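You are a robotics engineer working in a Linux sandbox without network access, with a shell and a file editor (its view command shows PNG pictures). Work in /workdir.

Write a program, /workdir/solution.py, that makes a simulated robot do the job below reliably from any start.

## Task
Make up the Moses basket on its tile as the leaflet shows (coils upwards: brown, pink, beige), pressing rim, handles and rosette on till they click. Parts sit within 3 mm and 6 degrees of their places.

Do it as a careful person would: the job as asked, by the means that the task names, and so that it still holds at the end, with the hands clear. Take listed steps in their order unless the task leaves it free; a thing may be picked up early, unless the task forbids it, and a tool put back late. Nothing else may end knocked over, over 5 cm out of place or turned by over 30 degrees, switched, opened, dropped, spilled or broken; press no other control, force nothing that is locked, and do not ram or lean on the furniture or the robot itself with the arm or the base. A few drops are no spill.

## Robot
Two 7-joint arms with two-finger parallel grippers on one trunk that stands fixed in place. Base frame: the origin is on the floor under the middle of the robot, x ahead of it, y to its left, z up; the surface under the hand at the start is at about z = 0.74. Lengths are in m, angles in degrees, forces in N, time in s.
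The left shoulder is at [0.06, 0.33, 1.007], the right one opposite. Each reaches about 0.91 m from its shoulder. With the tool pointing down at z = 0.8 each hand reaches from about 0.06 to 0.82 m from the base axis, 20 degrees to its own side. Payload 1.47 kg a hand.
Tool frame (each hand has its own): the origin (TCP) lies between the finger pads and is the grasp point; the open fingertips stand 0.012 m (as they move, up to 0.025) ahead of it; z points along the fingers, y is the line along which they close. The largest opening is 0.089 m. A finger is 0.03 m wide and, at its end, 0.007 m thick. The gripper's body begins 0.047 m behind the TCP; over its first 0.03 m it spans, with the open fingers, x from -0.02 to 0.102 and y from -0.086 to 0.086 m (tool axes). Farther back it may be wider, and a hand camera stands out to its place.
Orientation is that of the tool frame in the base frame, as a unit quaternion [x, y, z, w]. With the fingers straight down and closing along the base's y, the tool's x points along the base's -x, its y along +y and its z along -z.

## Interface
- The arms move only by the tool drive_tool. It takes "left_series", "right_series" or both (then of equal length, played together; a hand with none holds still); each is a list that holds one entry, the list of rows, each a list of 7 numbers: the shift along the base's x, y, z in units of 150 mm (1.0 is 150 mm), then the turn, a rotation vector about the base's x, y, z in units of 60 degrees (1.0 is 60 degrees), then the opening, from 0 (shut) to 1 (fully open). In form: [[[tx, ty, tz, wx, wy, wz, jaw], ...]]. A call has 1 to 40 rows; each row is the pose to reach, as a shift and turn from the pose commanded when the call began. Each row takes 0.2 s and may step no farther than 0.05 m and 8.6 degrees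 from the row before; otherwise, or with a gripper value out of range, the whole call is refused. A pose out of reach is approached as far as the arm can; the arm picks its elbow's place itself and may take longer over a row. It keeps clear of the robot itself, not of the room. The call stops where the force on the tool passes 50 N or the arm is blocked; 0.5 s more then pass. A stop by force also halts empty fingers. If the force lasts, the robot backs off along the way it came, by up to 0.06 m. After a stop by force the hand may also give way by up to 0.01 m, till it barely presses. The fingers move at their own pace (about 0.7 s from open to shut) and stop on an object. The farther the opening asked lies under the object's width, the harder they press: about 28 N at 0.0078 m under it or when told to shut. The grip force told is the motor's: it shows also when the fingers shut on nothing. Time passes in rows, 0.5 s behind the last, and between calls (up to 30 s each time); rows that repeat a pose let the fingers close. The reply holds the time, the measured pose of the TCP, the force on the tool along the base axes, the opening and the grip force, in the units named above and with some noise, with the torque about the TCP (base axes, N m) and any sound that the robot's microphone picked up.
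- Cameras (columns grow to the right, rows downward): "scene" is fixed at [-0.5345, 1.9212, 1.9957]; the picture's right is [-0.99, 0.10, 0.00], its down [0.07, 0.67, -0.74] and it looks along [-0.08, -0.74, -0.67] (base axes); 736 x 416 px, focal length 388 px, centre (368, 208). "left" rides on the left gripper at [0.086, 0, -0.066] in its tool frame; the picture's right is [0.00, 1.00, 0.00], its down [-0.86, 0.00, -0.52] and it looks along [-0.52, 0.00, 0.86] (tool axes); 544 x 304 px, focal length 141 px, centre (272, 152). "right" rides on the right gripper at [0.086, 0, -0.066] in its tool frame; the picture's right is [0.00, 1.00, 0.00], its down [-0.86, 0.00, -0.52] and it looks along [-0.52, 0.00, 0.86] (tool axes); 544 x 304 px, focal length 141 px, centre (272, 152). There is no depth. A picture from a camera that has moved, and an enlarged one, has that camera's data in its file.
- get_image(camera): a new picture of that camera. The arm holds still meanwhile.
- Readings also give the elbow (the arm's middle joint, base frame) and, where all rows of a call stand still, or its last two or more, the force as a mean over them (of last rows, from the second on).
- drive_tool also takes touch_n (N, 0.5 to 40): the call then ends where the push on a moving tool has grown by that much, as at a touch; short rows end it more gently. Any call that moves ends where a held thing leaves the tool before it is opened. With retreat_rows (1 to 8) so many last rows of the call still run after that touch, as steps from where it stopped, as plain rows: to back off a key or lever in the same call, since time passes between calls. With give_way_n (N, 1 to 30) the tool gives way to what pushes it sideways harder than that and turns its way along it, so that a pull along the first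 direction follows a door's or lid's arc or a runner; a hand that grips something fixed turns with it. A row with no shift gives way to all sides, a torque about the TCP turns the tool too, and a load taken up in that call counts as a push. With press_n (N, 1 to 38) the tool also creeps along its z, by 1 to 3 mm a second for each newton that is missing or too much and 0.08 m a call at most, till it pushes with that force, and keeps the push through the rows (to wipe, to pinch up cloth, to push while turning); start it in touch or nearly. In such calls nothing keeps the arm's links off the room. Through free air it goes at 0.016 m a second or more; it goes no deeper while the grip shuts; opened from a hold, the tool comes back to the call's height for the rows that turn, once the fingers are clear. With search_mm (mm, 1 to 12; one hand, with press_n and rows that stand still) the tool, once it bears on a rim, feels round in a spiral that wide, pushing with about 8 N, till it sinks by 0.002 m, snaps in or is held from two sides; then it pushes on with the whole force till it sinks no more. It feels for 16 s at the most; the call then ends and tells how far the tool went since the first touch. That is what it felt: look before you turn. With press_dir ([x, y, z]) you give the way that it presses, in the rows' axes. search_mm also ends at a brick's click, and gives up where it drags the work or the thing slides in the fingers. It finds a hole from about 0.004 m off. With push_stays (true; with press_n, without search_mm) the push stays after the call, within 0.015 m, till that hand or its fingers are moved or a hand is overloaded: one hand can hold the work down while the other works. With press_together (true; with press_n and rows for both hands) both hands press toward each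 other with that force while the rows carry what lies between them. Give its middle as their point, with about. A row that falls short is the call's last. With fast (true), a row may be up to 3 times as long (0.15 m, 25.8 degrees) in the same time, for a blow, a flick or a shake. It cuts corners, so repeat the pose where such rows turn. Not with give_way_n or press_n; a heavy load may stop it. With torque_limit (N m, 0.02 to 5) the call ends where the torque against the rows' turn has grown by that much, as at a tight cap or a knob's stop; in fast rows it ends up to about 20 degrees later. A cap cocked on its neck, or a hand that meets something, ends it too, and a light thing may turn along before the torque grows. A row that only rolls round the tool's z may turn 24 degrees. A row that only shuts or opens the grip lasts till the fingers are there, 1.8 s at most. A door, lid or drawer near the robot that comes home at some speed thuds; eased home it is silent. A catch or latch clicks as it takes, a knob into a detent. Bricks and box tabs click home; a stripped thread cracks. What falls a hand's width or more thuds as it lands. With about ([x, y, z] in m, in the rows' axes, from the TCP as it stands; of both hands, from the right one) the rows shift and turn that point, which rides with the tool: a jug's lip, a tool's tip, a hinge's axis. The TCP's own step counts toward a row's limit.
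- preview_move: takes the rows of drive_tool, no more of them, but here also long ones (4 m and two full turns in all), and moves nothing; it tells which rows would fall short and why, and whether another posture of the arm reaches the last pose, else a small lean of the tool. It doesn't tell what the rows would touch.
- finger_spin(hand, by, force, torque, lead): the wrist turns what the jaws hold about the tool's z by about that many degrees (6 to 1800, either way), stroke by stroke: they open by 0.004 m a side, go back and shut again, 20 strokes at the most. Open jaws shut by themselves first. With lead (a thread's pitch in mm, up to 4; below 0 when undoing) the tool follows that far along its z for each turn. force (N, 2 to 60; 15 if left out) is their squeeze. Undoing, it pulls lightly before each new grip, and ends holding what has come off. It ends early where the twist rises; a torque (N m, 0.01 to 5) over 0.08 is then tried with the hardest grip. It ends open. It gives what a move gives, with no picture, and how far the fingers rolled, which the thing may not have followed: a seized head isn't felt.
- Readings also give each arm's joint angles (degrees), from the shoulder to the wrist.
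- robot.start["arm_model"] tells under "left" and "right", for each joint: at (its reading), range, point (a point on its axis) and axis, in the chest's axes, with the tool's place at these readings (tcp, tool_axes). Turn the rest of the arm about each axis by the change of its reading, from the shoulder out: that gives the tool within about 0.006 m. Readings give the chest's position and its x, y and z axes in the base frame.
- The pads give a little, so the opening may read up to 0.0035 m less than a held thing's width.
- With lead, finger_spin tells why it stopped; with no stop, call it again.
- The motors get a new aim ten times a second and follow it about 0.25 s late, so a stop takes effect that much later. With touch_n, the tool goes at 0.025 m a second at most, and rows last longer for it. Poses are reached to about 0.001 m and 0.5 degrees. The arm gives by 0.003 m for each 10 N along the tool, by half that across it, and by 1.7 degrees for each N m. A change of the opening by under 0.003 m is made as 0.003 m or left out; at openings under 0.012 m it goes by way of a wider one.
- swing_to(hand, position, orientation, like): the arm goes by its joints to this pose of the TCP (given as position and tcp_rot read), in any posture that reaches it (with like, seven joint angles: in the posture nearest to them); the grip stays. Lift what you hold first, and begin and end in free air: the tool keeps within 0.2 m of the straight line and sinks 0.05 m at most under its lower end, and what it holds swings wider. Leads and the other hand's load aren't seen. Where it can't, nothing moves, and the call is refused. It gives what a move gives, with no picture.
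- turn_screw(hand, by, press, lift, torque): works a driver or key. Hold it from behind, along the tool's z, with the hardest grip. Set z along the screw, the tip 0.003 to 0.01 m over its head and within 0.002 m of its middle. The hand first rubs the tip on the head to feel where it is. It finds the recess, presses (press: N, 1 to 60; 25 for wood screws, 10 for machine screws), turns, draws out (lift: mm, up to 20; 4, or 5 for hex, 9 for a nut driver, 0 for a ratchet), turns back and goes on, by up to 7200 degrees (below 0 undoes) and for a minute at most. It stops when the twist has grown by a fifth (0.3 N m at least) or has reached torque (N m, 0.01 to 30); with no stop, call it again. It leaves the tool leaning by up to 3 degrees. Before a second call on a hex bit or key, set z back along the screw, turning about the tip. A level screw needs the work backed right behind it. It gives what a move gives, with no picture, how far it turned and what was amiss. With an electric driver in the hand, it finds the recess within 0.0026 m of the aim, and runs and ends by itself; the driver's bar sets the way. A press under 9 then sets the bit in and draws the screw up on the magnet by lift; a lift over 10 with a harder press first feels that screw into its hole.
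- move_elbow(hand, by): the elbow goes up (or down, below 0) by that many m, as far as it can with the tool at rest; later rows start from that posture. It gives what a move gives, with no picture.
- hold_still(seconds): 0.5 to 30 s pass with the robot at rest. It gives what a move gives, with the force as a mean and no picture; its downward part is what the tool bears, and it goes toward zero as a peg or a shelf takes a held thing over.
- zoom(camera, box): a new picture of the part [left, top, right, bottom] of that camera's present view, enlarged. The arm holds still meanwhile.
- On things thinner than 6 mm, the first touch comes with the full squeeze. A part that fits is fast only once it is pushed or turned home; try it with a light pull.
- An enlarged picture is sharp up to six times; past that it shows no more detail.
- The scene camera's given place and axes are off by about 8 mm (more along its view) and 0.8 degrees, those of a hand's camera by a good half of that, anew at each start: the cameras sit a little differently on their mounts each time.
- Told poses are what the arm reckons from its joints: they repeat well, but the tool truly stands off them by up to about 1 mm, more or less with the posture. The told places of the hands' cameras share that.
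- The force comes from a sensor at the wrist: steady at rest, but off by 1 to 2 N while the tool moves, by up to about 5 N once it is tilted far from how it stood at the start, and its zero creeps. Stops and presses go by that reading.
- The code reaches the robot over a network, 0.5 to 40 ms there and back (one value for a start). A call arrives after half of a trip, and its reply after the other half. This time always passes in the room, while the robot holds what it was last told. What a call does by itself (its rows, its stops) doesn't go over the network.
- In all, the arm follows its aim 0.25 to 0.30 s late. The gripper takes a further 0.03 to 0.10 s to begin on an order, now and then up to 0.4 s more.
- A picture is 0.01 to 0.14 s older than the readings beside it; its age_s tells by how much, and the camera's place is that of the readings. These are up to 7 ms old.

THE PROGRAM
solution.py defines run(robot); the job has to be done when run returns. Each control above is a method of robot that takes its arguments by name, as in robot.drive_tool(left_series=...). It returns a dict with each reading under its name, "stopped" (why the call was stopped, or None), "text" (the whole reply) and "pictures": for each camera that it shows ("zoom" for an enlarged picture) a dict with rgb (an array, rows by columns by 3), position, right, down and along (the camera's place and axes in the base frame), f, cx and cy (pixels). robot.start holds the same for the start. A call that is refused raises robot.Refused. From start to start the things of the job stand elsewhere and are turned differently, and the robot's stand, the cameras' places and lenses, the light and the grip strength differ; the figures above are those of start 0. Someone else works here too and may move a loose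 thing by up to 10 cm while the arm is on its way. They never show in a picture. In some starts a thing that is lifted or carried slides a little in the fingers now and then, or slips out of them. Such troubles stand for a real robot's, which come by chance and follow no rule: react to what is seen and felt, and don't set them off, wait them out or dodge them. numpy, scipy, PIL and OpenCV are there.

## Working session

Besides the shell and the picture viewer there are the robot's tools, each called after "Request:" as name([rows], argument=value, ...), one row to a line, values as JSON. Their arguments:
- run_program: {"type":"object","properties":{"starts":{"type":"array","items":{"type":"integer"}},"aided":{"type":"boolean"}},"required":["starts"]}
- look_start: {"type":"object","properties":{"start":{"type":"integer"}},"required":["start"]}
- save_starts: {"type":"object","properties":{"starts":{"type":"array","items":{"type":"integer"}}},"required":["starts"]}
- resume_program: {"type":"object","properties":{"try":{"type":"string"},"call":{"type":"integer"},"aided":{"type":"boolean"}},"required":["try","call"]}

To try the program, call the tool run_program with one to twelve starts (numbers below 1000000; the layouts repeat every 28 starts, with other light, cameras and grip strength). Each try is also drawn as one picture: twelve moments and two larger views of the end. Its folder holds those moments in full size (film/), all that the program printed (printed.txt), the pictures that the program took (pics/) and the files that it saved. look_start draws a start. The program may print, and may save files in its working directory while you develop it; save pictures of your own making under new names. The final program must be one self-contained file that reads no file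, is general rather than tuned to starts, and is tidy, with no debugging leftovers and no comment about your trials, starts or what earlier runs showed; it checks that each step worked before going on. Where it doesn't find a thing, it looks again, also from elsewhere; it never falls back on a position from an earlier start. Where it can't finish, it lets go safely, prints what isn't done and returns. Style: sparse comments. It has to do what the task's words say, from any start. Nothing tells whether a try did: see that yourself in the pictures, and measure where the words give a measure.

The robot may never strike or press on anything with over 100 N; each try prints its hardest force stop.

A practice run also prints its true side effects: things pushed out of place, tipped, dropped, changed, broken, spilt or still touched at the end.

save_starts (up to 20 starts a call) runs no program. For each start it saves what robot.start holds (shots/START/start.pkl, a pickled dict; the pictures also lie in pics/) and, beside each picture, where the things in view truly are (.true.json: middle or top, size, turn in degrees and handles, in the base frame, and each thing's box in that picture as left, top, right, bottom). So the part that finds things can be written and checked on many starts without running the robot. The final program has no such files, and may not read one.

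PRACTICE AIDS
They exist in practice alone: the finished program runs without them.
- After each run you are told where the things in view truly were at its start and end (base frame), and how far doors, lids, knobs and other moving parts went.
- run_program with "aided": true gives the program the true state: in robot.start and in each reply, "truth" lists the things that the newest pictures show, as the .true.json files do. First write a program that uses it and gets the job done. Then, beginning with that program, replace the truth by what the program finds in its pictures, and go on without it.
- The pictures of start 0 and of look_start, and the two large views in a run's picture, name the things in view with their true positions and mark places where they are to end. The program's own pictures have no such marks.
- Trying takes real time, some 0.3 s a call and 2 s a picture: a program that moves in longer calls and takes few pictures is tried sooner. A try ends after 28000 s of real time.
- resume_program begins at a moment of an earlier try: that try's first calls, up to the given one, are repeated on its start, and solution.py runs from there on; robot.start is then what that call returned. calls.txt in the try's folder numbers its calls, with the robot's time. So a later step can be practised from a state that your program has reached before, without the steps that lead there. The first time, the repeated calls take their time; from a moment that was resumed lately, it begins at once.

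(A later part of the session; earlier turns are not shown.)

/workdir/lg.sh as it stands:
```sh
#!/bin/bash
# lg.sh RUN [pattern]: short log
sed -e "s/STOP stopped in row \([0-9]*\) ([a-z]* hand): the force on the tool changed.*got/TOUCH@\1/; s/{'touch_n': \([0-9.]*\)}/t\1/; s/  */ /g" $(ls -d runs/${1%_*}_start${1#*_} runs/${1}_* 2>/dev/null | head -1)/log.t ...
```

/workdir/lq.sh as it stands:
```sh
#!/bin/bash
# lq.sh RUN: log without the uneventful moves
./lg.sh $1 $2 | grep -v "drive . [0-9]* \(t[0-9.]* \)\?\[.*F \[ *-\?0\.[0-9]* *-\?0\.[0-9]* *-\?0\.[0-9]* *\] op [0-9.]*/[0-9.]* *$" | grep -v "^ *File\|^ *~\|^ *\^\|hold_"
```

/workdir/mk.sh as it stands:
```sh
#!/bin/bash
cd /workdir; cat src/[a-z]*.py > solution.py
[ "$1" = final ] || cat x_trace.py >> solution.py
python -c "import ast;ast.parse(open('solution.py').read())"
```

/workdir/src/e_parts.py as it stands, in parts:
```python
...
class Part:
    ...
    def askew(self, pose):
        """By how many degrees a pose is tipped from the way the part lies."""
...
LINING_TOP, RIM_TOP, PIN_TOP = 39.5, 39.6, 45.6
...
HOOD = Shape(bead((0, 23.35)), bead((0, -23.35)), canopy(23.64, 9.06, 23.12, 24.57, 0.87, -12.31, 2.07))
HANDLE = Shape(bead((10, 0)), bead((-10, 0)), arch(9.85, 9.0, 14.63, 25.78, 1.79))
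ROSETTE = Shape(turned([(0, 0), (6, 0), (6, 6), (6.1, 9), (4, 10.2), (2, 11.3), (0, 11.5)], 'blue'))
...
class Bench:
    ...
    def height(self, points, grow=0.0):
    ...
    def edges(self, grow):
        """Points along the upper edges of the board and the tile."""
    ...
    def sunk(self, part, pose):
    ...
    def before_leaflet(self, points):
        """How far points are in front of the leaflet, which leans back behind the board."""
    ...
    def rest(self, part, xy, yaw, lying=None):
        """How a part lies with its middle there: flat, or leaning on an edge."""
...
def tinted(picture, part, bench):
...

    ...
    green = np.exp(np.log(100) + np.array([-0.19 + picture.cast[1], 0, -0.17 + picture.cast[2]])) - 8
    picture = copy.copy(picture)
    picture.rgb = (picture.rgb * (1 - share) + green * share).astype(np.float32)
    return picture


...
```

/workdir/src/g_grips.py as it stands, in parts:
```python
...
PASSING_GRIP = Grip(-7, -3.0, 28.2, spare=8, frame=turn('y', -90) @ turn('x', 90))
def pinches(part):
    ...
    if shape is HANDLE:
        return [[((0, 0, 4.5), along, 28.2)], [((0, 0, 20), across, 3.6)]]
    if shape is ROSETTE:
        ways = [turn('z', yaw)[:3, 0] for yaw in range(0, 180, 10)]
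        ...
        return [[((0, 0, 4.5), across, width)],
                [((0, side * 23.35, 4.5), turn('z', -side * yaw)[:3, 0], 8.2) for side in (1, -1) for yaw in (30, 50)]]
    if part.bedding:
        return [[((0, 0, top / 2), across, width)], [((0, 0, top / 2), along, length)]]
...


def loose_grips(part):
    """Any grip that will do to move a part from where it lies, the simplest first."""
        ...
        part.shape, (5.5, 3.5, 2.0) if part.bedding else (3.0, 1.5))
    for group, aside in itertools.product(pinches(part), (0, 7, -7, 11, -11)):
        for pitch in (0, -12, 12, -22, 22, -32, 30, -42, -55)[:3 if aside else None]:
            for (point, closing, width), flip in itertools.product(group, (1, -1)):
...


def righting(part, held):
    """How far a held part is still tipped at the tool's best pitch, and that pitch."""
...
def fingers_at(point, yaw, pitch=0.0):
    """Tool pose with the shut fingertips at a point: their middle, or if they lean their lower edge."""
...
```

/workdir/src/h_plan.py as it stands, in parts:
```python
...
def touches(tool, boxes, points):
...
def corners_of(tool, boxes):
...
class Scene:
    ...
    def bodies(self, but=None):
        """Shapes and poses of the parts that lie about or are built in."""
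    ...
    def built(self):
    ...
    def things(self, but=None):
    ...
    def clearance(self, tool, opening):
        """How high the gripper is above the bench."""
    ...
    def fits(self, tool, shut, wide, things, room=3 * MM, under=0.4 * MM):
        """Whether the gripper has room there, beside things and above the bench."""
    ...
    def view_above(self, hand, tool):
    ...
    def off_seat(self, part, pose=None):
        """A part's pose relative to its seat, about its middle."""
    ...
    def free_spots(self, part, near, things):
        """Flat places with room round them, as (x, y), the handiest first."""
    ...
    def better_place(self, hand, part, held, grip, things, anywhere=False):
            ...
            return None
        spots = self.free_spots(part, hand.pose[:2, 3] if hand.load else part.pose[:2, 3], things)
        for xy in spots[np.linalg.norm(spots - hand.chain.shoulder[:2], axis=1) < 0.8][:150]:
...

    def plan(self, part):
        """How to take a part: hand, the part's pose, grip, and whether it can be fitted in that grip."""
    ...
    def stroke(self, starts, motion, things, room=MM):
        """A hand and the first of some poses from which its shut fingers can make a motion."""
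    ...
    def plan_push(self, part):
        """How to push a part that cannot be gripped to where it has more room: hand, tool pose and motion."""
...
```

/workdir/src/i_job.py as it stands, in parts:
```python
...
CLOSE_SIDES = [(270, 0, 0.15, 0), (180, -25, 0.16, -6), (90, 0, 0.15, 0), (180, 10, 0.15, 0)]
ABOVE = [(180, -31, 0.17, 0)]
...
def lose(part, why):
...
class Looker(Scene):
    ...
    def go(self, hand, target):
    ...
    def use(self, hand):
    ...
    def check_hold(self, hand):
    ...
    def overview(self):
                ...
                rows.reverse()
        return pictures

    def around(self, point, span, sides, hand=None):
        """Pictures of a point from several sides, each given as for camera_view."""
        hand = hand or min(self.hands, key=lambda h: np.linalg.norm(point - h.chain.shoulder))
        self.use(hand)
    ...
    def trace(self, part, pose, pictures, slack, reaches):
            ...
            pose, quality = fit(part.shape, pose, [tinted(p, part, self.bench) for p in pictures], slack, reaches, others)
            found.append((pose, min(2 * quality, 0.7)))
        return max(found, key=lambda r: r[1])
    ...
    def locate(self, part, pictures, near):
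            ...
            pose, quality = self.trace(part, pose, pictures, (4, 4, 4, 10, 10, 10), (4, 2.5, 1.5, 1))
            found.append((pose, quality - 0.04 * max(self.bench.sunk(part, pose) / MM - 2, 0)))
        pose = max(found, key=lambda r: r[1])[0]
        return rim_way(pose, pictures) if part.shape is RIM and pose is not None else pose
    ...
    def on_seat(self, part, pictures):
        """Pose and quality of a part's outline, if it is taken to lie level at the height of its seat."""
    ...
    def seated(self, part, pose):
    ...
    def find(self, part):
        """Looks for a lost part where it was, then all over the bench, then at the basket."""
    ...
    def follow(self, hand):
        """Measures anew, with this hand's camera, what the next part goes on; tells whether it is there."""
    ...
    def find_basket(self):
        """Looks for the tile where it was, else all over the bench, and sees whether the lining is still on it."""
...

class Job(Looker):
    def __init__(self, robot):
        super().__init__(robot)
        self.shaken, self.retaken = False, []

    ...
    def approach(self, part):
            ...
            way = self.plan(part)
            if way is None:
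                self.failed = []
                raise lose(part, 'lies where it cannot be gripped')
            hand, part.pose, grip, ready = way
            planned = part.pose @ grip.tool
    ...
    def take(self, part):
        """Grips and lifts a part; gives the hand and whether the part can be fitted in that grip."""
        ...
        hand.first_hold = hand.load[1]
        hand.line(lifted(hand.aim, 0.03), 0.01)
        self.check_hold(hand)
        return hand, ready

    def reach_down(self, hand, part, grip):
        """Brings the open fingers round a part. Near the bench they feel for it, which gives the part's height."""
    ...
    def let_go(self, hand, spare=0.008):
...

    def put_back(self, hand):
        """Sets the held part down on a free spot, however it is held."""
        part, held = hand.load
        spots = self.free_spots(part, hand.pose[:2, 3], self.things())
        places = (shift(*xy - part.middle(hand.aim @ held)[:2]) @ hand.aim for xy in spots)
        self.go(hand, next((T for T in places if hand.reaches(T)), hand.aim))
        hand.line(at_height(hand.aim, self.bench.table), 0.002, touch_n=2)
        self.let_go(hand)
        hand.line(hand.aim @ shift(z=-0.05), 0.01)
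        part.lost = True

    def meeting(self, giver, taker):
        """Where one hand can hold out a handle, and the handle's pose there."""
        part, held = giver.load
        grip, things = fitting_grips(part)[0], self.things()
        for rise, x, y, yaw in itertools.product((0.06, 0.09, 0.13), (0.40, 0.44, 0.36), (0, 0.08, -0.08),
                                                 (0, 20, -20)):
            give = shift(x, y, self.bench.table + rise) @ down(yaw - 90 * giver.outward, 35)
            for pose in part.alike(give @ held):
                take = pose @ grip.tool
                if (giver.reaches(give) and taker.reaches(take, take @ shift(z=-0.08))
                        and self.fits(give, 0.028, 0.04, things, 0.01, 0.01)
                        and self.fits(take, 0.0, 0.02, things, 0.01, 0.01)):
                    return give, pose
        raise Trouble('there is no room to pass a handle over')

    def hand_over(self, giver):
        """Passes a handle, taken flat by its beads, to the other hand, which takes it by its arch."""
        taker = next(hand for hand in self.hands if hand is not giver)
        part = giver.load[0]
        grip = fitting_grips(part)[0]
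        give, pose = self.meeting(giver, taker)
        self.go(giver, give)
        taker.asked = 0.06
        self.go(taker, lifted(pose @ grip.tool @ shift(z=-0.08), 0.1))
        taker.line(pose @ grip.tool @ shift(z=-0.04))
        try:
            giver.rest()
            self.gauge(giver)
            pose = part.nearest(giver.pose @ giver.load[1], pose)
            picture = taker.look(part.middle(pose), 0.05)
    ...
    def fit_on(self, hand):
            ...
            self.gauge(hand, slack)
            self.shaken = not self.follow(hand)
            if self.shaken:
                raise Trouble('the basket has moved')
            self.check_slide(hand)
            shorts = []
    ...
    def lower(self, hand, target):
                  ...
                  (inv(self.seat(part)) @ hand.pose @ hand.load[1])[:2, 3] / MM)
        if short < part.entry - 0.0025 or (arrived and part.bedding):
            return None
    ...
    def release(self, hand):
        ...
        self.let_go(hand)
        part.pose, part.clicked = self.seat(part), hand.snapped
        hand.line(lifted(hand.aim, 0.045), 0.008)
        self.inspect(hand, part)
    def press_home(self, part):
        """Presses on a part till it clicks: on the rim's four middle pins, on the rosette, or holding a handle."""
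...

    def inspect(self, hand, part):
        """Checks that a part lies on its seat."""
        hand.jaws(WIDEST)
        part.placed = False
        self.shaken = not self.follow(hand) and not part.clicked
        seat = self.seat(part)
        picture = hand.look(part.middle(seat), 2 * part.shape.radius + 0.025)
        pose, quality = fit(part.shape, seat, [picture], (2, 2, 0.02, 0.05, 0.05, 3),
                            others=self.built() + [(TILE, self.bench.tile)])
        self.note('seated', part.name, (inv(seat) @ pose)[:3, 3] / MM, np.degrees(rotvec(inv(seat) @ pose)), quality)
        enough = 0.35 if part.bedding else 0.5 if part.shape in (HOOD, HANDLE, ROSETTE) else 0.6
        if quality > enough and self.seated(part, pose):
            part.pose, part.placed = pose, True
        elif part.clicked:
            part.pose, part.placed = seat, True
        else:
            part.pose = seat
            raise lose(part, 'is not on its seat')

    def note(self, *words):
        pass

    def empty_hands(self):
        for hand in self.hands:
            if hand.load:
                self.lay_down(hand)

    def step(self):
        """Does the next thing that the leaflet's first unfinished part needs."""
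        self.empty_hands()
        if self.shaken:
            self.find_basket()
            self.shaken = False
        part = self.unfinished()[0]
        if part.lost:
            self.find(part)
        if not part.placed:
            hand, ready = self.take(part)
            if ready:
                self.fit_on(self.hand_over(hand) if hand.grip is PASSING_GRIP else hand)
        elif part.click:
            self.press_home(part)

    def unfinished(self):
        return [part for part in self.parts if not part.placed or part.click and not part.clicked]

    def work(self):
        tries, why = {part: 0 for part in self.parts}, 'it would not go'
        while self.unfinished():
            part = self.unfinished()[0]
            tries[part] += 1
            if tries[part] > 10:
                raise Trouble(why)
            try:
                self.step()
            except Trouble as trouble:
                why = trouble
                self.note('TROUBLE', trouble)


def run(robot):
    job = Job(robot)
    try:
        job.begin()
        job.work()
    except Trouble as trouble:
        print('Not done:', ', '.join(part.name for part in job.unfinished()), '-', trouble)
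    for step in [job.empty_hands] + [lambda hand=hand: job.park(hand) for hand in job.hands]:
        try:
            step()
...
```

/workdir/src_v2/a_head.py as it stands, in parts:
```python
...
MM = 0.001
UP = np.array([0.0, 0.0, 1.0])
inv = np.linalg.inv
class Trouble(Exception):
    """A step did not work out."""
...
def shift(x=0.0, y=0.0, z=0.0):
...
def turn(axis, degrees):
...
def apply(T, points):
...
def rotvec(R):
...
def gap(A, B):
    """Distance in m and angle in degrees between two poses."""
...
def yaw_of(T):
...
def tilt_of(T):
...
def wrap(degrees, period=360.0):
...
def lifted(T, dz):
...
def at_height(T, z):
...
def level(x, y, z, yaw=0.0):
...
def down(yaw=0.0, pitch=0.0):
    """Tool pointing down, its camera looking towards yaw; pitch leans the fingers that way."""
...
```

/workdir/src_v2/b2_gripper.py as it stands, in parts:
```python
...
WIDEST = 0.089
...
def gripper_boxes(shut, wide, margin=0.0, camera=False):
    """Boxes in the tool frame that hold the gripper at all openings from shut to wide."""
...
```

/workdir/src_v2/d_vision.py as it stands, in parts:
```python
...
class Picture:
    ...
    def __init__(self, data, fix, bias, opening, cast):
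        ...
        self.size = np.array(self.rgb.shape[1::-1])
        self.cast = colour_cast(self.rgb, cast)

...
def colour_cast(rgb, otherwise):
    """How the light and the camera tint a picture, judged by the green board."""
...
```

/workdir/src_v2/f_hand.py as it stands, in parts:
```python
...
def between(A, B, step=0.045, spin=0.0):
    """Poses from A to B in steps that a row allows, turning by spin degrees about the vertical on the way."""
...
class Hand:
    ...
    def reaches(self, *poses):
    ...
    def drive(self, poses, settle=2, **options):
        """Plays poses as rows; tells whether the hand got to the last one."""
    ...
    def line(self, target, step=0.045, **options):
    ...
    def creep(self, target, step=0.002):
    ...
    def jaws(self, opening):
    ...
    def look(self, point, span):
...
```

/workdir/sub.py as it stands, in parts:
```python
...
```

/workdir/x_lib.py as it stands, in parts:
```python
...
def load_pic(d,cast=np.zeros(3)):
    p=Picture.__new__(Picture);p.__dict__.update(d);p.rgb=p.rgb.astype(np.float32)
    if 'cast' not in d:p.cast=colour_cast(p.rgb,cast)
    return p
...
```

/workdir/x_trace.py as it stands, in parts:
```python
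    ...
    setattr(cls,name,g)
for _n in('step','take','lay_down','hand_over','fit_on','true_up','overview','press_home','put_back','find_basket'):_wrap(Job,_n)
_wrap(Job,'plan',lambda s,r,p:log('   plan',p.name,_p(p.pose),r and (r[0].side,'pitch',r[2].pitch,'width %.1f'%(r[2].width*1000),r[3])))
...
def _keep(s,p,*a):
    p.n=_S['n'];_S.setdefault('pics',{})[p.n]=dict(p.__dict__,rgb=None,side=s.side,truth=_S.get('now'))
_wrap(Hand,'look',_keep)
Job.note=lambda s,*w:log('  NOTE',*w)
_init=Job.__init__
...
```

```bash
cd /workdir && cat > x_ed.py <<'EOF'
from sub import *
sub('i',"min(2 * quality, 0.7)","min(2 * quality, 0.6 + 0.2 * quality)")
sub('i',"quality - 0.04 * max(self.bench.sunk(part, pose) / MM - 2, 0)))","quality - 0.04 * max(self.bench.sunk(part, pose) / MM - 2, 0)\n                          - 0.04 * (35 < part.askew(pose) < 145)))")
sub('e',"""        return picture
    eye = picture.camera[:3, 3]
    pixels""","""        return picture
    if part.name in picture.tints:
        return picture.tints[part.name]
    eye = picture.camera[:3, 3]
    pixels""")
sub('e',"""    picture = copy.copy(picture)
    picture.rgb = (picture.rgb * (1 - share) + green * share).astype(np.float32)
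    return picture
""","""    painted = picture.tints[part.name] = copy.copy(picture)
    painted.rgb = (picture.rgb * (1 - share) + green * share).astype(np.float32)
    return painted
""")
sub('d',"self.cast = colour_cast(self.rgb, cast)","self.cast, self.tints = colour_cast(self.rgb, cast), {}")
sub('x_lib.py',"    if 'cast' not in d:","    p.tints={}\n    if 'cast' not in d:")
sub('x_trace.py',"dict(p.__dict__,rgb=None,","dict(p.__dict__,rgb=None,tints=None,")

sub('i',"self.shaken, self.retaken = False, []","self.shaken, self.sure, self.retaken = False, False, []")
cut('i',"            if way is None:\n                self.failed = []","            hand, part.pose, grip, ready = way",'''            if way is None:
                self.push(part)
                raise lose(part, 'lay where it could not be gripped')
''')
cut('i',"    def put_back(","    def meeting(",'''    def put_back(self, hand):
        """Sets the held part down on a free spot, as nearly the right way up as the wrist allows."""
        (part, held), things = hand.load, self.things()
        tools = sorted((down(yaw, righting(part, held)[1]) for yaw in range(0, 360, 30)), key=lambda T: gap(T, hand.aim)[1])

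        def places():
            for xy, T in itertools.product(self.free_spots(part, hand.pose[:2, 3], things)[:100], tools + [hand.aim]):
                T = shift(*xy - part.middle(T @ held)[:2]) @ T
                T = lifted(T, max(self.bench.sunk(part, T @ held), MM - self.clearance(T, hand.opening)))
                if hand.reaches(T, lifted(T, 0.06)) and self.fits(T, hand.opening, hand.opening + 0.008, things):
                    yield T

        tool = next(places(), None)
        if tool is not None:
            self.go(hand, lifted(tool, 0.014))
        hand.line(at_height(hand.aim, self.bench.table), 0.002, touch_n=2)
        self.let_go(hand)
        hand.line(hand.aim @ shift(z=-0.015), 0.005, settle=0)
        hand.line(lifted(hand.aim, 0.045), 0.02)
        part.lost = True

    # ---- moving a part with shut fingers

    def fingers_down(self, hand, tool, depth=0.0, force=2.0):
        """Brings the shut fingers down to a pose and on by some depth; tells whether they met nothing."""
        self.use(hand)
        hand.asked = 0.0
        self.go(hand, lifted(tool, 0.03))
        return hand.line(hand.creep(lifted(tool, 0.005), 0.006) @ lifted(tool, -depth), MM, touch_n=force)

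    def push(self, part):
        """Pushes a part to where it has more room."""
        self.failed, way = [], self.plan_push(part)
        if way:
            hand, tool, motion = way
            self.fingers_down(hand, tool)
            if hand.pose[2, 3] < tool[2, 3] + 2.5 * MM:
                hand.line(motion @ lifted(hand.aim, 0.5 * MM), 0.003, touch_n=6)
                part.pose = motion @ part.pose
            hand.line(lifted(hand.aim, 0.05), 0.01)

    def wedged(self, part):
        """Whether a ring or the mattress has stuck on its way down the lining."""
        off, lowest = self.off_seat(part), apply(part.pose, part.shape.points)[:, 2].min() - self.bench.tile[2, 3]
        return (part in self.parts[1:6] and np.linalg.norm(off[:2, 3]) < 0.005 and gap(off, np.eye(4))[1] < 40
                and off[2, 3] > 0 and lowest < (LINING_TOP - 1.5) * MM)

    def tamp(self, part):
        """Pushes down the high end of a part that has stuck."""
        seat, top, off = self.seat(part), part.shape.high[2], self.off_seat(part)
        places = [(0.02, 0), (0.02, 180)] if part.bedding else [(0.06, 0), (0.06, 180), (0.038, 90), (0.038, -90)]
        rise, out, yaw = max((apply(off @ turn('z', yaw), (out, 0, 0))[2], out, yaw) for out, yaw in places)
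        point = apply(seat @ turn('z', yaw), (out, 0, top + rise))
        starts = [fingers_at(point, yaw_of(seat) + yaw + about) for about in (180, 0)]
        way = self.stroke(starts, shift(z=-rise), self.things(part), 0.3 * MM)
        if way:
            self.fingers_down(*way, rise, 6.0)
            way[0].line(lifted(way[1], 0.04), 0.01)
            self.inspect(way[0], part)

    def coax(self, part):
        """Draws the quilt or the pillow onto its seat with the fingertips pressed lightly on it."""
        seat, middle = self.seat(part), part.middle()
        motion = level(*part.middle(seat)[:2], 0, wrap(yaw_of(seat) - yaw_of(part.pose), 180)) @ shift(*-middle[:2])
        points = apply(part.pose, [(x * MM, y * MM, part.shape.high[2]) for x, y in COAXING])
        starts = [fingers_at(point, yaw_of(seat) + about) for point in points for about in (180, 0)]
        way = self.stroke(starts, motion, self.things(part)[:, :] , 0.0)
        if way:
            hand, tool = way
            if not self.fingers_down(hand, tool, 0.003):
                hand.line(lifted(hand.aim, -MM), settle=0)
                hand.drive(between(hand.aim, motion @ hand.aim, 0.002))
            hand.line(lifted(hand.aim, 0.004), 0.002, settle=0)
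            hand.line(lifted(hand.aim, 0.045), 0.01)
            self.inspect(hand, part)

    # ---- passing a handle from hand to hand

''')
sub('i',"self.things(part)[:, :] , 0.0)","self.things(part), 0.0)")
sub('i',"\n\n\nclass Job(Looker):","\nCOAXING = [(0, 0), (3, 0), (6, 0), (3, 2), (3, -2), (9, 0), (-3, 0)]\n\n\nclass Job(Looker):")
sub('i',"""            self.shaken = not self.follow(hand)
            if self.shaken:
                raise Trouble('the basket has moved')
""","""            if not self.follow(hand) and not self.sure:
                self.shaken = True
                raise Trouble('the basket has moved')
""")
sub('i',"        if short < part.entry - 0.0025 or (arrived and part.bedding):","        if short < part.entry - (0.004 if part.bedding else 0.0012 if part.coil else 0.0025) or (arrived and part.bedding):")
sub('i',"        part.pose, part.clicked = self.seat(part), hand.snapped\n","        part.clicked, self.sure = hand.snapped, False\n        part.pose = self.seat(part)\n")
cut('i',"    def inspect(","    def note(",'''    def inspect(self, hand, part):
        """Checks that a part lies on its seat."""
        hand.jaws(WIDEST)
        part.placed = False
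        if len(self.built()) >= 5:
            self.follow(hand)
        seat, span = self.seat(part), 2 * part.shape.radius + 0.025
        pictures = [hand.look(part.middle(seat), span)]
        if part.bedding:
            pictures += self.around(part.middle(seat), span, ABOVE, hand)
        pose, quality = self.on_seat(part, pictures)
        free, better = fit(part.shape, pose, pictures, (3, 3, 5, 8, 8, 4), (5, 3, 2, 1.2, 0.8), self.bodies(part))
        self.note('seated', part.name, self.off_seat(part, pose)[:3, 3] / MM, np.degrees(rotvec(self.off_seat(part, pose))), quality, better)
        enough = 0.35 if part.bedding else 0.5 if part.shape in (HOOD, HANDLE, ROSETTE) else 0.6
        good = quality > enough and self.seated(part, pose) and (better < quality + 0.2 or self.seated(part, free))
        part.pose, part.placed = pose if good and part.bedding else seat, True
        if not (good or part.clicked):
            raise lose(part, 'is not on its seat')

    def astray(self, part):
        """Whether the quilt or the pillow lies far enough off its seat to be worth another touch."""
        distance, angle = gap(self.off_seat(part), np.eye(4))
        return part in self.parts[6:8] and (distance > 1.6 * MM or angle > 3.5) and self.touched.count(part) < 3

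    def audit(self):
        """Looks whether all that stands on the rim is still there."""
        pictures = self.around(self.parts[4].middle(), 0.13, CLOSE_SIDES[:3])
        for part in self.parts[8:]:
            pose, quality = self.on_seat(part, pictures)
            self.note('audit', part.name, self.off_seat(part, pose)[:3, 3] / MM, quality)
            if quality < 0.4 or not self.seated(part, pose):
                lose(part, 'has come off')

''')
sub('i',"self.shaken, self.sure, self.retaken = False, False, []","self.shaken, self.sure = False, False\n        self.retaken, self.touched = [], []")
cut('i',"    def step(","\n\ndef run(",'''    def step(self):
        """Does the next thing that the leaflet's first unfinished part needs."""
        self.empty_hands()
        if self.shaken:
            self.find_basket()
            self.shaken, self.sure = False, True
        part = self.unfinished()[0]
        if part.lost:
            self.find(part)
        if part.placed and self.astray(part):
            self.touched.append(part)
            self.coax(part)
        elif part.placed:
            if part.click and not part.clicked:
                self.press_home(part)
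        elif self.wedged(part) and self.touched.count(part) < 4:
            self.touched.append(part)
            self.tamp(part)
        else:
            hand, ready = self.take(part)
            if ready:
                self.fit_on(self.hand_over(hand) if hand.grip is PASSING_GRIP else hand)

    def unfinished(self):
        return [part for part in self.parts if not part.placed or part.click and not part.clicked or self.astray(part)]

    def work(self):
        tries, why = {part: 0 for part in self.parts}, 'it would not go'
        while self.unfinished():
            part = self.unfinished()[0]
            tries[part] += 1
            if tries[part] > 14:
                raise Trouble(why)
            try:
                self.step()
                if not self.unfinished():
                    self.audit()
            except Trouble as trouble:
                why = trouble
                self.note('TROUBLE', trouble)
''')
EOF
python x_ed.py && ./mk.sh && python lint.py; grep -n "def seated" -A4 src/i_job.py; timeout 500 python t_hunt.py 027_14
```

```text
unused r in oval
unused r in canopy
unused less in canopy
unused lead in canopy
unused tangent in find_edges
unused lines in find_edges
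unused own in find_edges
unused T in errors
unused s in edges
unused to_camera in known_scene
unused only in calibrate
unused held in bodies
unused tool in fitters
unused side in plan_push
unused others in spots
unused point in tamp
undefined RESUME in _resume
undefined experiment in _resume
never used __getattr__
242:    def seated(self, part, pose):
243-        distance, angle = gap(self.off_seat(part, pose), np.eye(4))
244-        return (distance < 8 * MM and angle < 25 and tilt_of(pose) < 5) if part.bedding else distance < 3 * MM and angle < 6
245-
246-    def find(self, part):
027_14 0 pillow near [551.   0. 774.] true [549.   2. 766. -49.  30.] -> (array([ 0.7, -0.4,  0.3]), 133, 12, np.False_) was False 10s
027_14 1 pillow near [431. -30. 774.] true [447. -54. 745. 127. 180.] -> (array([1.3, 0.4, 1.4]), 132, 14, np.False_) was False 9s
027_14 2 mattress near [551. -60. 774.] true [552. -61. 772.  95.   7.] -> (array([0.4, 0.1, 0.2]), -85, 6, np.False_) was False 10s
027_14 3 mattress near [421.  70. 774.] true [421.  72. 749.  97.   0.] -> (array([ 0.6, -0.7, -3.6]), 97, 3, np.False_) was False 7s
```

```bash
cd /workdir && cat > x_ed.py <<'EOF'
from sub import *
cut('i',"    def seated(","    def find(self",'''    def seated(self, part, pose):
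        """Whether a pose is that of the part's seat; bedding need only lie flat near it."""
        off = self.off_seat(part, pose)
        distance, angle = gap(off, np.eye(4))
        if part.bedding:
            return distance < 9 * MM and angle < 30 and tilt_of(off) < 6 and off[2, 3] < 3 * MM
        return distance < 3 * MM and angle < 6

''')
cut('i',"    def astray(","    def audit(",'''    def astray(self, part, share=0.55):
        """Whether the quilt or the pillow lies off its seat by over some share of what the leaflet allows."""
        if part not in self.parts[6:8] or not part.placed:
            return False
        distance, angle = gap(self.off_seat(part), np.eye(4))
        return distance > share * 3 * MM or angle > share * 6

''')
sub('i',"        if part.placed and self.astray(part):\n","        if self.astray(part) and self.touched.count(part) < 3:\n")
sub('i',"        return [part for part in self.parts if not part.placed or part.click and not part.clicked or self.astray(part)]",
"""        return [part for part in self.parts if not part.placed or part.click and not part.clicked
                or self.astray(part) and self.touched.count(part) < 3]""")
sub('i',"0, wrap(yaw_of(seat) - yaw_of(part.pose), 180))","0, 1.4 * wrap(yaw_of(seat) - yaw_of(part.pose), 180))")
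sub('i',"""        job.work()
""","""        job.work()
        for part in job.parts:
            if job.astray(part, 1.0):
                print(f'Not done: the {part.name} lies off its place')
""")
sub('i',"        hand.line(lifted(hand.aim, 0.03), 0.01)\n        self.check_hold(hand)\n        return hand, ready","        self.lift(hand)\n        return hand, ready")
sub('i',"    def reach_down(",'''    def lift(self, hand):
        """Lifts what has just been gripped; if it sticks, it is let go again."""
        part, start = hand.load[0], hand.aim
        if not hand.line(lifted(start, 0.015), 0.005, touch_n=5, settle=0) and hand.squeeze > HOLDING / 2:
            self.note('STUCK', hand.force)
            hand.line(start, 0.003)
            self.let_go(hand)
            hand.line(lifted(start, 0.05), 0.01)
            raise lose(part, 'is stuck')
        hand.line(lifted(start, 0.03), 0.01)
        self.check_hold(hand)

    def reach_down(''')
sub('x_trace.py',"'put_back','find_basket'):","'put_back','find_basket','tamp','coax','push','audit'):")
sub('x_trace.py',"Job.note=lambda s,*w:log('  NOTE',*w)","""def _note(s,*w):
    more=[]
    if w[0] in('short','seated'):
        L=_S.get('true',{});p=_S['part'];v=L.get(p,L.get(_N[p]));b=L.get('hessian lining' if p!='lining' else 'small marble tile')
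        if v is not None and b is not None:
            d=apply(inv(level(b[0]*MM,b[1]*MM,.759,wrap(b[3]+90,180)-90)),v[:3]*MM)-next(q for q in s.parts if q.name==p).middle(next(q for q in s.parts if q.name==p).seat)
            more=['| true',(d*1000).round(1),'y%d t%d'%(wrap(v[3]-b[3],180),v[4])]
    log('  NOTE',*w,*more)
Job.note=_note""")
EOF
python x_ed.py && ./mk.sh && python lint.py | grep -v "^unused"; (timeout 560 python t_plan.py $(seq 0 13) > /tmp/p1.txt 2>&1 &); timeout 560 python t_plan.py $(seq 14 27) > /tmp/p2.txt 2>&1; sleep 5; cat /tmp/p1.txt /tmp/p2.txt | sed 's/[a-z]*:[RL] //g'
```

```text
undefined RESUME in _resume
undefined experiment in _resume
never used __getattr__
0 pink mattr:L~-12/36 hood:R~0/55 secon:R~0/28 1s
1 pink :L~0/55 rim:R~-12/59 mattr:L~-22/36 quilt:R~-22/33 2s
2 pink hood:R~0/55 first:R~0/28 secon:R~-12/28 1s
3 pink mattr:R~-42/36 secon:R~-12/28 2s
4 pink rim:R~-22/59 mattr:L~-12/80 secon:R~0/28 4s
5 pink mattr:L~-12/80 quilt:R~-22/46 4s
6 pink rim:R~-42/59 quilt:R~-12/33 hood:R~0/55 first:L~-12/28 2s
7 pink quilt:R~-22/33 secon:NONE(0.47 -0.32 t96/89) 1s
8 linin:L~0/44 pink rim:R~-12/59 mattr:R~-32/80 pillo:L~0/25 hood:NONE(0.80 -0.42 t5/4) 13s
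9 pink mattr:R~-12/36 first:R~12/28 roset:L~0/12 1s
10 pink rim:R~-12/59 quilt:R~-12/33 first:L~0/28 1s
11 pink rim:R~-12/59 mattr:R~-22/36 quilt:R~-12/33 hood:R~0/55 first:L~0/28 secon:R~0/28 7s
12 pink beige:R~-12/57 rim:L~-12/59 mattr:L~-22/36 first:L~-12/28 2s
14 pink rim:R~-12/59 pillo:L~12/25 first:L~-12/28 secon:R~12/28 2s
15 pink mattr:L~-12/36 quilt:R~-22/46 pillo:L~-12/25 secon:R~0/28 roset:L~0/12 13s
16 pink beige:R~0/10 first:L~-22/28 13s
17 pink 1s
18 pink quilt:R~-22/33 1s
19 pink mattr:L~-12/36 1s
20 pink quilt:R~-32/33 roset:L~0/12 2s
21 pink quilt:R~-22/33 1s
22 brown:R~0/8 pink rim:R~-12/59 secon:R~-12/28 2s
23 pink rim:R~0/59 mattr:L~-12/36 hood:R~0/55 first:L~12/28 1s
24 pink mattr:L~-12/36 pillo:L~22/25 first:L~0/28 1s
25 pink mattr:L~-12/36 quilt:R~-12/33 first:NONE(0.48 0.12 t87/84) secon:NONE(0.46 -0.15 t98/97) 2s
26 brown:R~-42/54 pink mattr:R~-12/36 secon:R~0/28 1s
27 pink quilt:R~-22/33 1s
```

```bash
cd /workdir && tail -1 /tmp/p1.txt; cat > t_push.py <<'EOF'
from t_plan import *
for s in map(int,sys.argv[1:]):
    sc=scene(s)
    for p in sc.parts:
        if p.pose is not None:
            for k in range(3):
                if sc.plan(p) is not None:break
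                w=sc.plan_push(p);print(s,p.name,(p.middle()*1000).round(),'yaw %.0f'%yaw_of(p.pose),'push',w and (w[0].side,(w[2][:2,3]*1000).round()),flush=True)
                if not w:break
                p.pose=sc.bench.rest(p,p.middle(w[2]@p.pose)[:2],yaw_of(p.pose@inv(p.lying)))
        p.pose=sc.seat(p);p.placed=True
EOF
timeout 500 python t_push.py 7 8 25; python - <<'EOF'
from truth import truth
for s in (8,25,7):
    t=truth(s);print(s,t['small marble tile']['centre'],[(k,[round(x*1000) for x in v['centre']],v['yaw'],v['tilt']) for k,v in t.items() if 'handle' in k or 'hood' in k])
EOF
```

```text
13 linin:L brown:R pink :L beige:R rim:R~-22/11 mattr:R~-22/36 quilt:R hood:R first:L secon:NONE(0.53 -0.31 t88/84) 5s
7 second handle [ 470. -310.  749.] yaw 177 push None
8 hood [ 798. -412.  764.] yaw -85 push None
25 first handle [476. 106. 750.] yaw -1 push None
25 second handle [ 455. -163.  743.] yaw -42 push ('right', array([ 0., 36.]))
25 second handle [ 455. -127.  743.] yaw -42 push ('right', array([ -0., -21.]))
25 second handle [ 455. -148.  743.] yaw -42 push ('right', array([ 0., 21.]))
8 [0.6, -0.18, 0.756] [('gingham hood', [798, -412, 765], -85.0, 4), ('twine handle 0.395 0.005', [395, 5, 743], 132.0, 97), ('twine handle 0.454 -0.125', [454, -125, 743], 7.0, 97)]
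25 [0.55, -0.13, 0.756] [('gingham hood', [709, -374, 765], 20.0, 4), ('twine handle 0.476 0.106', [476, 106, 750], -4.0, 84), ('twine handle 0.455 -0.163', [455, -163, 743], -42.0, 97)]
7 [0.55, 0.02, 0.756] [('gingham hood', [576, -284, 765], -25.0, 4), ('twine handle 0.364 0.119', [364, 119, 743], 25.0, 97), ('twine handle 0.470 -0.310', [470, -310, 749], 177.0, 89)]
```

```bash
cd /workdir && cat > t_why.py <<'EOF'
from t_plan import *
from collections import Counter
for a in sys.argv[1:]:
    s,k=map(int,a.split(':'));sc=scene(s)
    for p in sc.parts[:k]:p.pose=sc.seat(p);p.placed=True
    p=sc.parts[k];things=sc.things(p);own=apply(p.pose,p.shape.cloud[::3]);c=Counter()
    print(a,p.name,(p.middle()*1000).round(),'axes x',p.pose[:3,0],'z',p.pose[:3,2],'board',sc.bench.board[:2,3])
    for g in loose_grips(p):
        tool=p.pose@g.tool;boxes=gripper_boxes(g.width,g.wide,.4*MM,True);co=corners_of(tool,boxes)
        why=[n for n,bad in (('floor',not (co[:,2]>sc.bench.height(co,1.5*MM)).all()),('leaflet',sc.bench.before_leaflet(co).min()<=6*MM),('edges',touches(tool,boxes,sc.bench.edges(1.5*MM))),('things',touches(tool,gripper_boxes(g.width,g.wide,1.5*MM,True),things)),('reach',not any(h.reaches(tool) and sc.view_above(h,tool) is not None for h in sc.hands)),('own',touches(tool,gripper_boxes(g.wide,g.wide,.7*MM),own))) if bad]
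        c[(round(g.width*1000),g.pitch,*why)]+=1
    print(sorted(c.items()))
EOF
python t_why.py 25:9 7:10 13:10 8:8
```

```text
25:9 first handle [476. 106. 750.] axes x [ 0.86 -0.01  0.5 ] z [-0.05 -1.    0.05] board [ 0.64 -0.13]
[((28, -55, 'floor', 'reach'), 4), ((28, -42, 'floor', 'reach'), 4), ((28, -32, 'floor'), 2), ((28, -32, 'floor', 'reach'), 2), ((28, -22, 'floor'), 4), ((28, -12, 'floor'), 20), ((28, 0, 'floor'), 20), ((28, 12, 'floor'), 20), ((28, 22, 'floor'), 4), ((28, 30, 'floor'), 4)]
7:10 second handle [ 470. -310.  749.] axes x [-0.9   0.05 -0.44] z [ 0.11  0.99 -0.1 ] board [0.64 0.02]
[((28, -55, 'floor', 'reach'), 4), ((28, -42, 'floor', 'reach'), 4), ((28, -32, 'floor', 'reach'), 4), ((28, -22, 'floor', 'reach'), 4), ((28, -12, 'floor', 'reach'), 20), ((28, 0, 'floor'), 20), ((28, 12, 'floor'), 20), ((28, 22, 'floor'), 4), ((28, 30, 'floor'), 4)]
13:10 second handle [ 526. -327.  750.] axes x [ 0.84 -0.04  0.54] z [-0.08 -1.    0.04] board [ 0.68 -0.08]
[((28, -55, 'floor', 'reach'), 4), ((28, -42, 'floor', 'reach'), 4), ((28, -32, 'floor', 'reach'), 4), ((28, -22, 'floor', 'reach'), 4), ((28, -12, 'floor'), 10), ((28, -12, 'floor', 'reach'), 10), ((28, 0, 'floor'), 20), ((28, 12, 'floor'), 20), ((28, 22, 'floor'), 4), ((28, 30, 'floor'), 4)]
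8:8 hood [ 798. -412.  764.] axes x [ 0.09 -0.99  0.08] z [-0.01  0.08  1.  ] board [ 0.68 -0.18]
[((8, -55, 'floor', 'leaflet', 'reach', 'own'), 4), ((8, -55, 'floor', 'own'), 4), ((8, -55, 'leaflet', 'reach', 'own'), 4), ((8, -55, 'own'), 4), ((8, -42, 'floor', 'leaflet', 'reach', 'own'), 3), ((8, -42, 'floor', 'own'), 4), ((8, -42, 'floor', 'reach', 'own'), 1), ((8, -42, 'leaflet', 'reach', 'own'), 3), ((8, -42, 'own'), 4), ((8, -42, 'reach', 'own'), 1), ((8, -32, 'floor', 'leaflet', 'reach', 'own'), 2), ((8, -32, 'floor', 'own'), 4), ((8, -32, 'floor', 'reach', 'own'), 2), ((8, -32, 'leaflet', 'reach', 'own'), 2), ((8, -32, 'own'), 4), ((8, -32, 'reach', 'own'), 2), ((8, -22, 'floor', 'leaflet', 'own'), 2), ((8, -22, 'floor', 'leaflet', 'reach', 'own'), 2), ((8, -22, 'floor', 'own'), 2), ((8, -22, 'floor', 'reach', 'own'), 2), ((8, -22, 'leaflet', 'own'), 2), ((8, -22, 'leaflet', 'reach', 'own'), 2), ((8, -22, 'own'), 2), ((8, -22, 'reach', 'own'), 2), ((8, -12, 'floor', 'leaflet', 'reach'), 4), ((8, -12, 'floor', 'leaflet', 'reach', 'own'), 11), ((8, -12, 'floor', 'own'), 10), ((8, -12, 'floor', 'reach'), 4), ((8, -12, 'floor', 'reach', 'own'), 11), ((8, -12, 'leaflet', 'reach'), 4), ((8, -12, 'leaflet', 'reach', 'own'), 10), ((8, -12, 'own'), 10), ((8, -12, 'reach'), 4), ((8, -12, 'reach', 'own'), 12), ((8, 0, 'floor', 'edges', 'reach', 'own'), 2), ((8, 0, 'floor', 'leaflet', 'edges', 'reach', 'own'), 4), ((8, 0, 'floor', 'leaflet', 'reach', 'own'), 8), ((8, 0, 'floor', 'own'), 14), ((8, 0, 'floor', 'reach', 'own'), 12), ((8, 0, 'leaflet', 'reach', 'own'), 12), ((8, 0, 'own'), 14), ((8, 0, 'reach', 'own'), 14), ((8, 12, 'floor', 'leaflet', 'reach'), 4), ((8, 12, 'floor', 'leaflet', 'reach', 'own'), 15), ((8, 12, 'floor', 'own'), 10), ((8, 12, 'floor', 'reach'), 4),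 ((8, 12, 'floor', 'reach', 'own'), 7), ((8, 12, 'leaflet', 'reach'), 4), ((8, 12, 'leaflet', 'reach', 'own'), 14), ((8, 12, 'own'), 10), ((8, 12, 'reach'), 4), ((8, 12, 'reach', 'own'), 8), ((8, 22, 'floor', 'leaflet', 'reach', 'own'), 4), ((8, 22, 'floor', 'own'), 4), ((8, 22, 'leaflet', 'reach', 'own'), 4), ((8, 22, 'own'), 4), ((8, 30, 'floor', 'leaflet', 'reach', 'own'), 4), ((8, 30, 'floor', 'own'), 4), ((8, 30, 'leaflet', 'reach', 'own'), 4), ((8, 30, 'own'), 4), ((55, -55, 'leaflet', 'reach'), 6), ((55, -55, 'reach'), 2), ((55, -42, 'leaflet', 'reach'), 4), ((55, -42, 'reach'), 4), ((55, -32, 'reach'), 8), ((55, -22, 'reach'), 8), ((55, -12, 'reach'), 40), ((55, 0, 'reach'), 40), ((55, 12, 'reach'), 40), ((55, 22, 'reach'), 8), ((55, 30, 'leaflet', 'reach'), 4), ((55, 30, 'reach'), 4)]
```

Request:
look_start(start=8)

```text
clock: 0.0
left_position: [0.3713, 0.1251, 1.0713]
left_tcp_rot: [0.0, 1.0, 0.0, 0.0]
left_contact_force: [0.0, 0.0, 0.0]
left_ft_torque: [0.0, 0.0, 0.0]
left_opening: 0.0889
left_grasp_force: 0.1
left_joint angles: [61.0, -22.7, -22.4, 120.2, -8.5, 80.9, -138.4]
left_elbow: [0.044, 0.3989, 1.2959]
right_position: [0.441, -0.2981, 1.0031]
right_tcp_rot: [0.0, 1.0, 0.0, 0.0]
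right_contact_force: [0.0, 0.0, 0.0]
right_ft_torque: [0.0, 0.0, 0.0]
right_opening: 0.0889
right_grasp_force: 0.0
right_joint angles: [69.8, -33.8, -53.3, 127.9, -27.4, 75.7, -150.9]
right_elbow: [0.0519, -0.4732, 1.2678]
chest position: [0.0001, -0.0002, 1.0069]
chest axes: [[1.0, 0.0004, 0.0], [-0.0004, 1.0, 0.0], [0.0, 0.0, 1.0]]
pictures: runs/028_start8/pics/000_scene.png, runs/028_start8/pics/000_right.png, runs/028_start8/pics/000_left.png
```

View /workdir/runs/028_start8/pics/000_scene.png

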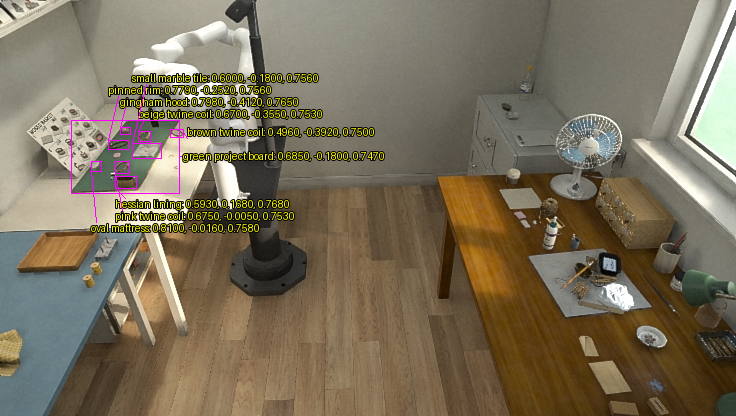

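```bash
cd /workdir && grep -n "== step first handle" runs/026_start14/log.txt | head; ./lq.sh 026_14 170 | awk '/== step first handle/{n++} n>=1&&n<=4' | grep -v "fit[0-9]\|TRUE\|swing" | head -70; grep -n "def pinches" -A10 src_v2/g_grips.py
```

```text
703:== step first handle #387
734:== step first handle #400
787:== step first handle #428
840:== step first handle #455
908:== step first handle #517
963:== step first handle #568
1001:== step first handle #583
1051:== step first handle #608
== step first handle #387
 take first handle #387
 plan first handle (525.3 -350.6 754.8 y109.0 t98.0) ('right', 'pitch', -12, 'width 8.2', False)
 #394 625.3s drive r 13 t2 [ 533.8 -358.1 776.8] F [-0.5 -0.3 -0.1] op 12.2/0.3 TOUCH@8 
 NOTE reach -0.1 left 3.3
 #398 630.0s drive r 2 [ 533.9 -358.1 780.2] F [-0.4 -0.2 2.9] op 5.1/21.3 
 held off by [0.69 0. 0.36] [ 0.48 -0.26 0.36]
 #400 631.1s drive r 6 [ 533.2 -358.2 798.1] F [-0.5 0.2 -0.1] op 1.9/0.0 STOP stopped in row 3 (right hand): the held thing left the tool; the commanded pose is now the 
 NOTE TROUBLE the first handle slipped out
== step first handle #400
 hunt first handle [ 536.97 -346.87 770.72] #400
 HUNT first handle (524.6 -350.2 755.3 y106.1 t101.5) [ 537.58 -346.48 752.5 ] true [ 537. -346. 752. 107. 97.]
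 take first handle #412
 plan first handle (524.6 -350.2 755.3 y106.1 t101.5) ('right', 'pitch', -12, 'width 8.2', False)
 plan first handle (524.3 -350.5 754.8 y107.0 t98.0) ('right', 'pitch', -12, 'width 8.2', False)
 #423 684.8s drive r 13 t2 [ 533.9 -358.8 776.8] F [-0.6 0.1 0. ] op 11.5/0.0 TOUCH@8 
 NOTE reach -0.1 left 3.2
 held off by [ 0.47 -0.09 -0.24] [0.11 0.22 0.76]
 NOTE TROUBLE the first handle slipped out
== step first handle #428
 hunt first handle [ 536.88 -346.83 781.55] #428
 HUNT first handle (524.5 -350.0 755.4 y106.0 t101.7) [ 537.46 -346.35 752.63] true [ 537. -346. 752. 107. 97.]
 take first handle #440
 plan first handle (524.5 -350.0 755.4 y106.0 t101.7) ('right', 'pitch', -12, 'width 8.2', False)
 plan first handle (524.2 -350.2 754.8 y106.4 t98.0) ('right', 'pitch', -12, 'width 8.2', False)
 #450 738.9s drive r 13 t2 [ 529.1 -358.8 776.8] F [0.7 0.3 0.7] op 11.5/0.1 TOUCH@8 
 NOTE reach -0.1 left 3.3
 #453 742.3s drive r 2 [ 530.1 -359. 779.1] F [0.6 0.1 1.1] op 7.0/1.8 
 held off by [-1.66 -0.18 -0.93] [ 0.83 0.42 -0.78]
 NOTE TROUBLE the first handle slipped out
== step first handle #455
 hunt first handle [ 535.48 -345.8 782.19] #455
 HUNT first handle (521.7 -348.4 755.4 y108.0 t101.6) [ 534.59 -344.23 752.61] true [ 534. -344. 752. 109. 97.]
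 take first handle #466
 plan first handle (521.7 -348.4 755.4 y108.0 t101.6) ('right', 'pitch', -12, 'width 28.2', False)
 plan first handle (521.5 -348.6 754.8 y108.5 t98.0) ('right', 'pitch', -12, 'width 28.2', False)
 #476 787.0s drive r 13 t2 [ 514. -351.1 776. ] F [0.7 0.3 0.6] op 40.3/0.0 TOUCH@8 
 NOTE reach 0.2 left 3.3
 #480 791.4s drive r 2 [ 513.2 -351. 779.6] F [-0.7 0.2 2.9] op 22.4/0.2 
 overview #482
 survey first handle (521.4 -348.5 755.0 y108.3 t98.0); second handle (480.1 202.8 755.8 y-66.3 t121.0); rosette (679.0 292.0 749.4 y4.0 t0.0); bias [-0.15 0.02 0.21]
 NOTE TROUBLE the fingers did not shut on the first handle
38:def pinches(part):
39-    """Where else a part can be pinched, the surest places first: (point, closing direction, width) in mm."""
40-    shape = part.shape
41-    length, width, top = 2 * shape.high[0] / MM, 2 * shape.high[1] / MM, shape.high[2] / MM
42-    along, across = np.eye(3)[:2]
43-    if shape is HANDLE:
44-        return [[((0, 0, 4.5), along, 28.2)],
45-                [((x, 0, 4.5), turn('z', yaw)[:3, 0], 8.2) for x in (10, -10) for yaw in (0, 20, -20, 90)],
46-                [((0, 0, 20), across, 3.6)]]
47-    if shape is ROSETTE:
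48-        return [[((0, 0, 5), turn('z', yaw)[:3, 0], 12) for yaw in range(0, 180, 15)]]
```

```bash
cd /workdir && cat > x_ed.py <<'EOF'
from sub import *
sub('g',"""        return [[((0, 0, 4.5), along, 28.2)], [((0, 0, 20), across, 3.6)]]
""","""        flat = np.cross(UP, part.pose[2, :3]) + 0.1 * across * (abs(part.pose[2, 2]) > 0.9)
        return [[((0, 0, 4.5), along, 28.2)], [((0, 0, 20), across, 3.6)],
                [((x, 0, 4.5), flat / np.linalg.norm(flat), 8.2) for x in (10, -10)]]
""")
sub('g',"""                [((0, side * 23.35, 4.5), turn('z', -side * yaw)[:3, 0], 8.2) for side in (1, -1) for yaw in (30, 50)]]
""","""                [((0, -2 * side, 9.5), turn('x', 8 * side)[:3, 1], 51.0) for side in (1, -1)]]
""")
sub('g',"""        for pitch in (0, -12, 12, -22, 22, -32, 30, -42, -55)[:3 if aside else None]:""",
"""        for pitch in (0, -12, 12, -22, 22, -32, 30, -42, -55)[:1 if group[0][2] == 8.2 else 3 if aside else None]:""")
EOF
python x_ed.py; timeout 580 python t_plan.py 7 8 13 25 16 14 9 2| sed 's/[a-z]*:[RL] //g'
```

```text
7 pink quilt:R~-22/33 secon:R~0/8 72s
8 linin:L~0/44 pink rim:R~-12/59 mattr:R~-32/80 pillo:L~0/25 hood:R~0/51 4s
13 pink rim:R~-22/11 mattr:R~-22/36 secon:R~0/8 77s
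25 pink mattr:L~-12/36 quilt:R~-12/33 first:L~0/8 secon:NONE(0.46 -0.15 t98/97) 121s
16 pink beige:R~0/10 first:L~-22/28 13s
14 pink rim:R~-12/59 pillo:L~12/25 first:L~-12/28 secon:R~12/28 2s
9 pink mattr:R~-12/36 first:R~12/28 roset:L~0/12 1s
2 pink hood:R~0/55 first:R~0/28 secon:R~-12/28 1s
```

```bash
cd /workdir && cat > x_ed.py <<'EOF'
from sub import *
sub('g',"(0, 7, -7, 11, -11)","(0, 7, -7, 3, -3, 11, -11)")
sub('h',"""        spots = self.free_spots(part, hand.pose[:2, 3] if hand.load""","""        fingers = corners_of(stances[0] @ inv(held), gripper_boxes(grip.width, grip.width + 0.008))
        if fingers[:, 2].min() < apply(stances[0], part.shape.points)[:, 2].min() - 2 * MM:
            return None
        spots = self.free_spots(part, hand.pose[:2, 3] if hand.load""")
EOF
python x_ed.py; timeout 580 python t_plan.py 7 8 13 25 16 14 | sed 's/[a-z]*:[RL] //g'; ./mk.sh; cp -r src src_v3
```

```text
7 pink quilt:R~-22/33 secon:R~0/8 2s
8 linin:L~0/44 pink rim:R~-12/59 mattr:R~-32/80 pillo:L~0/25 hood:R~0/51 5s
13 pink rim:R~-22/11 mattr:R~-22/36 secon:R~0/8 5s
25 pink mattr:L~-12/36 quilt:R~-12/33 first:L~0/8 secon:NONE(0.46 -0.15 t98/97) 3s
16 pink beige:R~0/10 first:L~-22/28 2s
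14 pink rim:R~-12/59 pillo:L~12/25 first:L~-12/28 secon:R~12/28 2s
```

```bash
cd /workdir && cat >> t_why.py <<'EOF'
    if k>8:
      for g in loose_grips(p):
        if g.width<.01:
            tool=p.pose@g.tool;boxes=gripper_boxes(g.width,g.wide,.4*MM,True);co=corners_of(tool,boxes[:2]);o=apply(inv(tool),own)
            print((inv(p.pose)@tool)[:3,3]*1000,'maxx %.1f'%(co[:,0].max()*1000),'own',touches(tool,gripper_boxes(g.wide,g.wide,.7*MM),own),touches(tool,gripper_boxes(g.wide,g.wide,0),own),'reach',[h.reaches(tool) for h in sc.hands])
EOF
python t_why.py 25:10 | cut -c1-400 | head -24
```

```text
25:10 second handle [ 455. -163.  743.] axes x [ 0.74 -0.67  0.  ] z [-0.66 -0.74 -0.14] board [ 0.64 -0.13]
[((8, 0, 'floor', 'edges', 'own'), 11), ((8, 0, 'floor', 'edges', 'things', 'own'), 11), ((8, 0, 'own'), 3), ((8, 0, 'things', 'own'), 3), ((28, -55, 'floor', 'edges', 'reach'), 2), ((28, -55, 'floor', 'edges', 'things'), 2), ((28, -42, 'floor', 'edges'), 2), ((28, -42, 'floor', 'edges', 'things'), 2), ((28, -32, 'floor', 'edges'), 2), ((28, -32, 'floor', 'edges', 'things', 'reach'), 2), ((28, -22
[10.   20.94  1.56] maxx 488.9 own True True reach [True, False]
[10.   20.94  1.56] maxx 488.9 own True True reach [True, False]
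[-10.    20.94   1.56] maxx 474.1 own True True reach [True, True]
[-10.    20.94   1.56] maxx 474.1 own True True reach [True, True]
[10.   19.97 -5.38] maxx 493.6 own True True reach [True, True]
[10.   21.92  8.49] maxx 484.2 own True True reach [True, False]
[-10.    19.97  -5.38] maxx 478.7 own True True reach [True, True]
[-10.    21.92   8.49] maxx 469.4 own True True reach [True, False]
[10.   21.92  8.49] maxx 484.2 own True True reach [True, False]
[10.   19.97 -5.38] maxx 493.6 own True True reach [True, True]
[-10.    21.92   8.49] maxx 469.4 own True True reach [True, False]
[-10.    19.97  -5.38] maxx 478.7 own True True reach [True, True]
[10.   20.53 -1.41] maxx 490.9 own True True reach [True, False]
[10.   21.36  4.53] maxx 486.9 own True True reach [True, False]
[-10.    20.53  -1.41] maxx 476.1 own True True reach [True, True]
[-10.    21.36   4.53] maxx 472.1 own True True reach [True, False]
[10.   21.36  4.53] maxx 486.9 own True True reach [True, False]
[10.   20.53 -1.41] maxx 490.9 own True True reach [True, False]
[-10.    21.36   4.53] maxx 472.1 own True True reach [True, False]
[-10.    20.53  -1.41] maxx 476.1 own True True reach [True, True]
[10.   19.41 -9.34] maxx 496.3 own True True reach [True, True]
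[10.   22.48 12.45] maxx 481.6 own True True reach [True, False]
```

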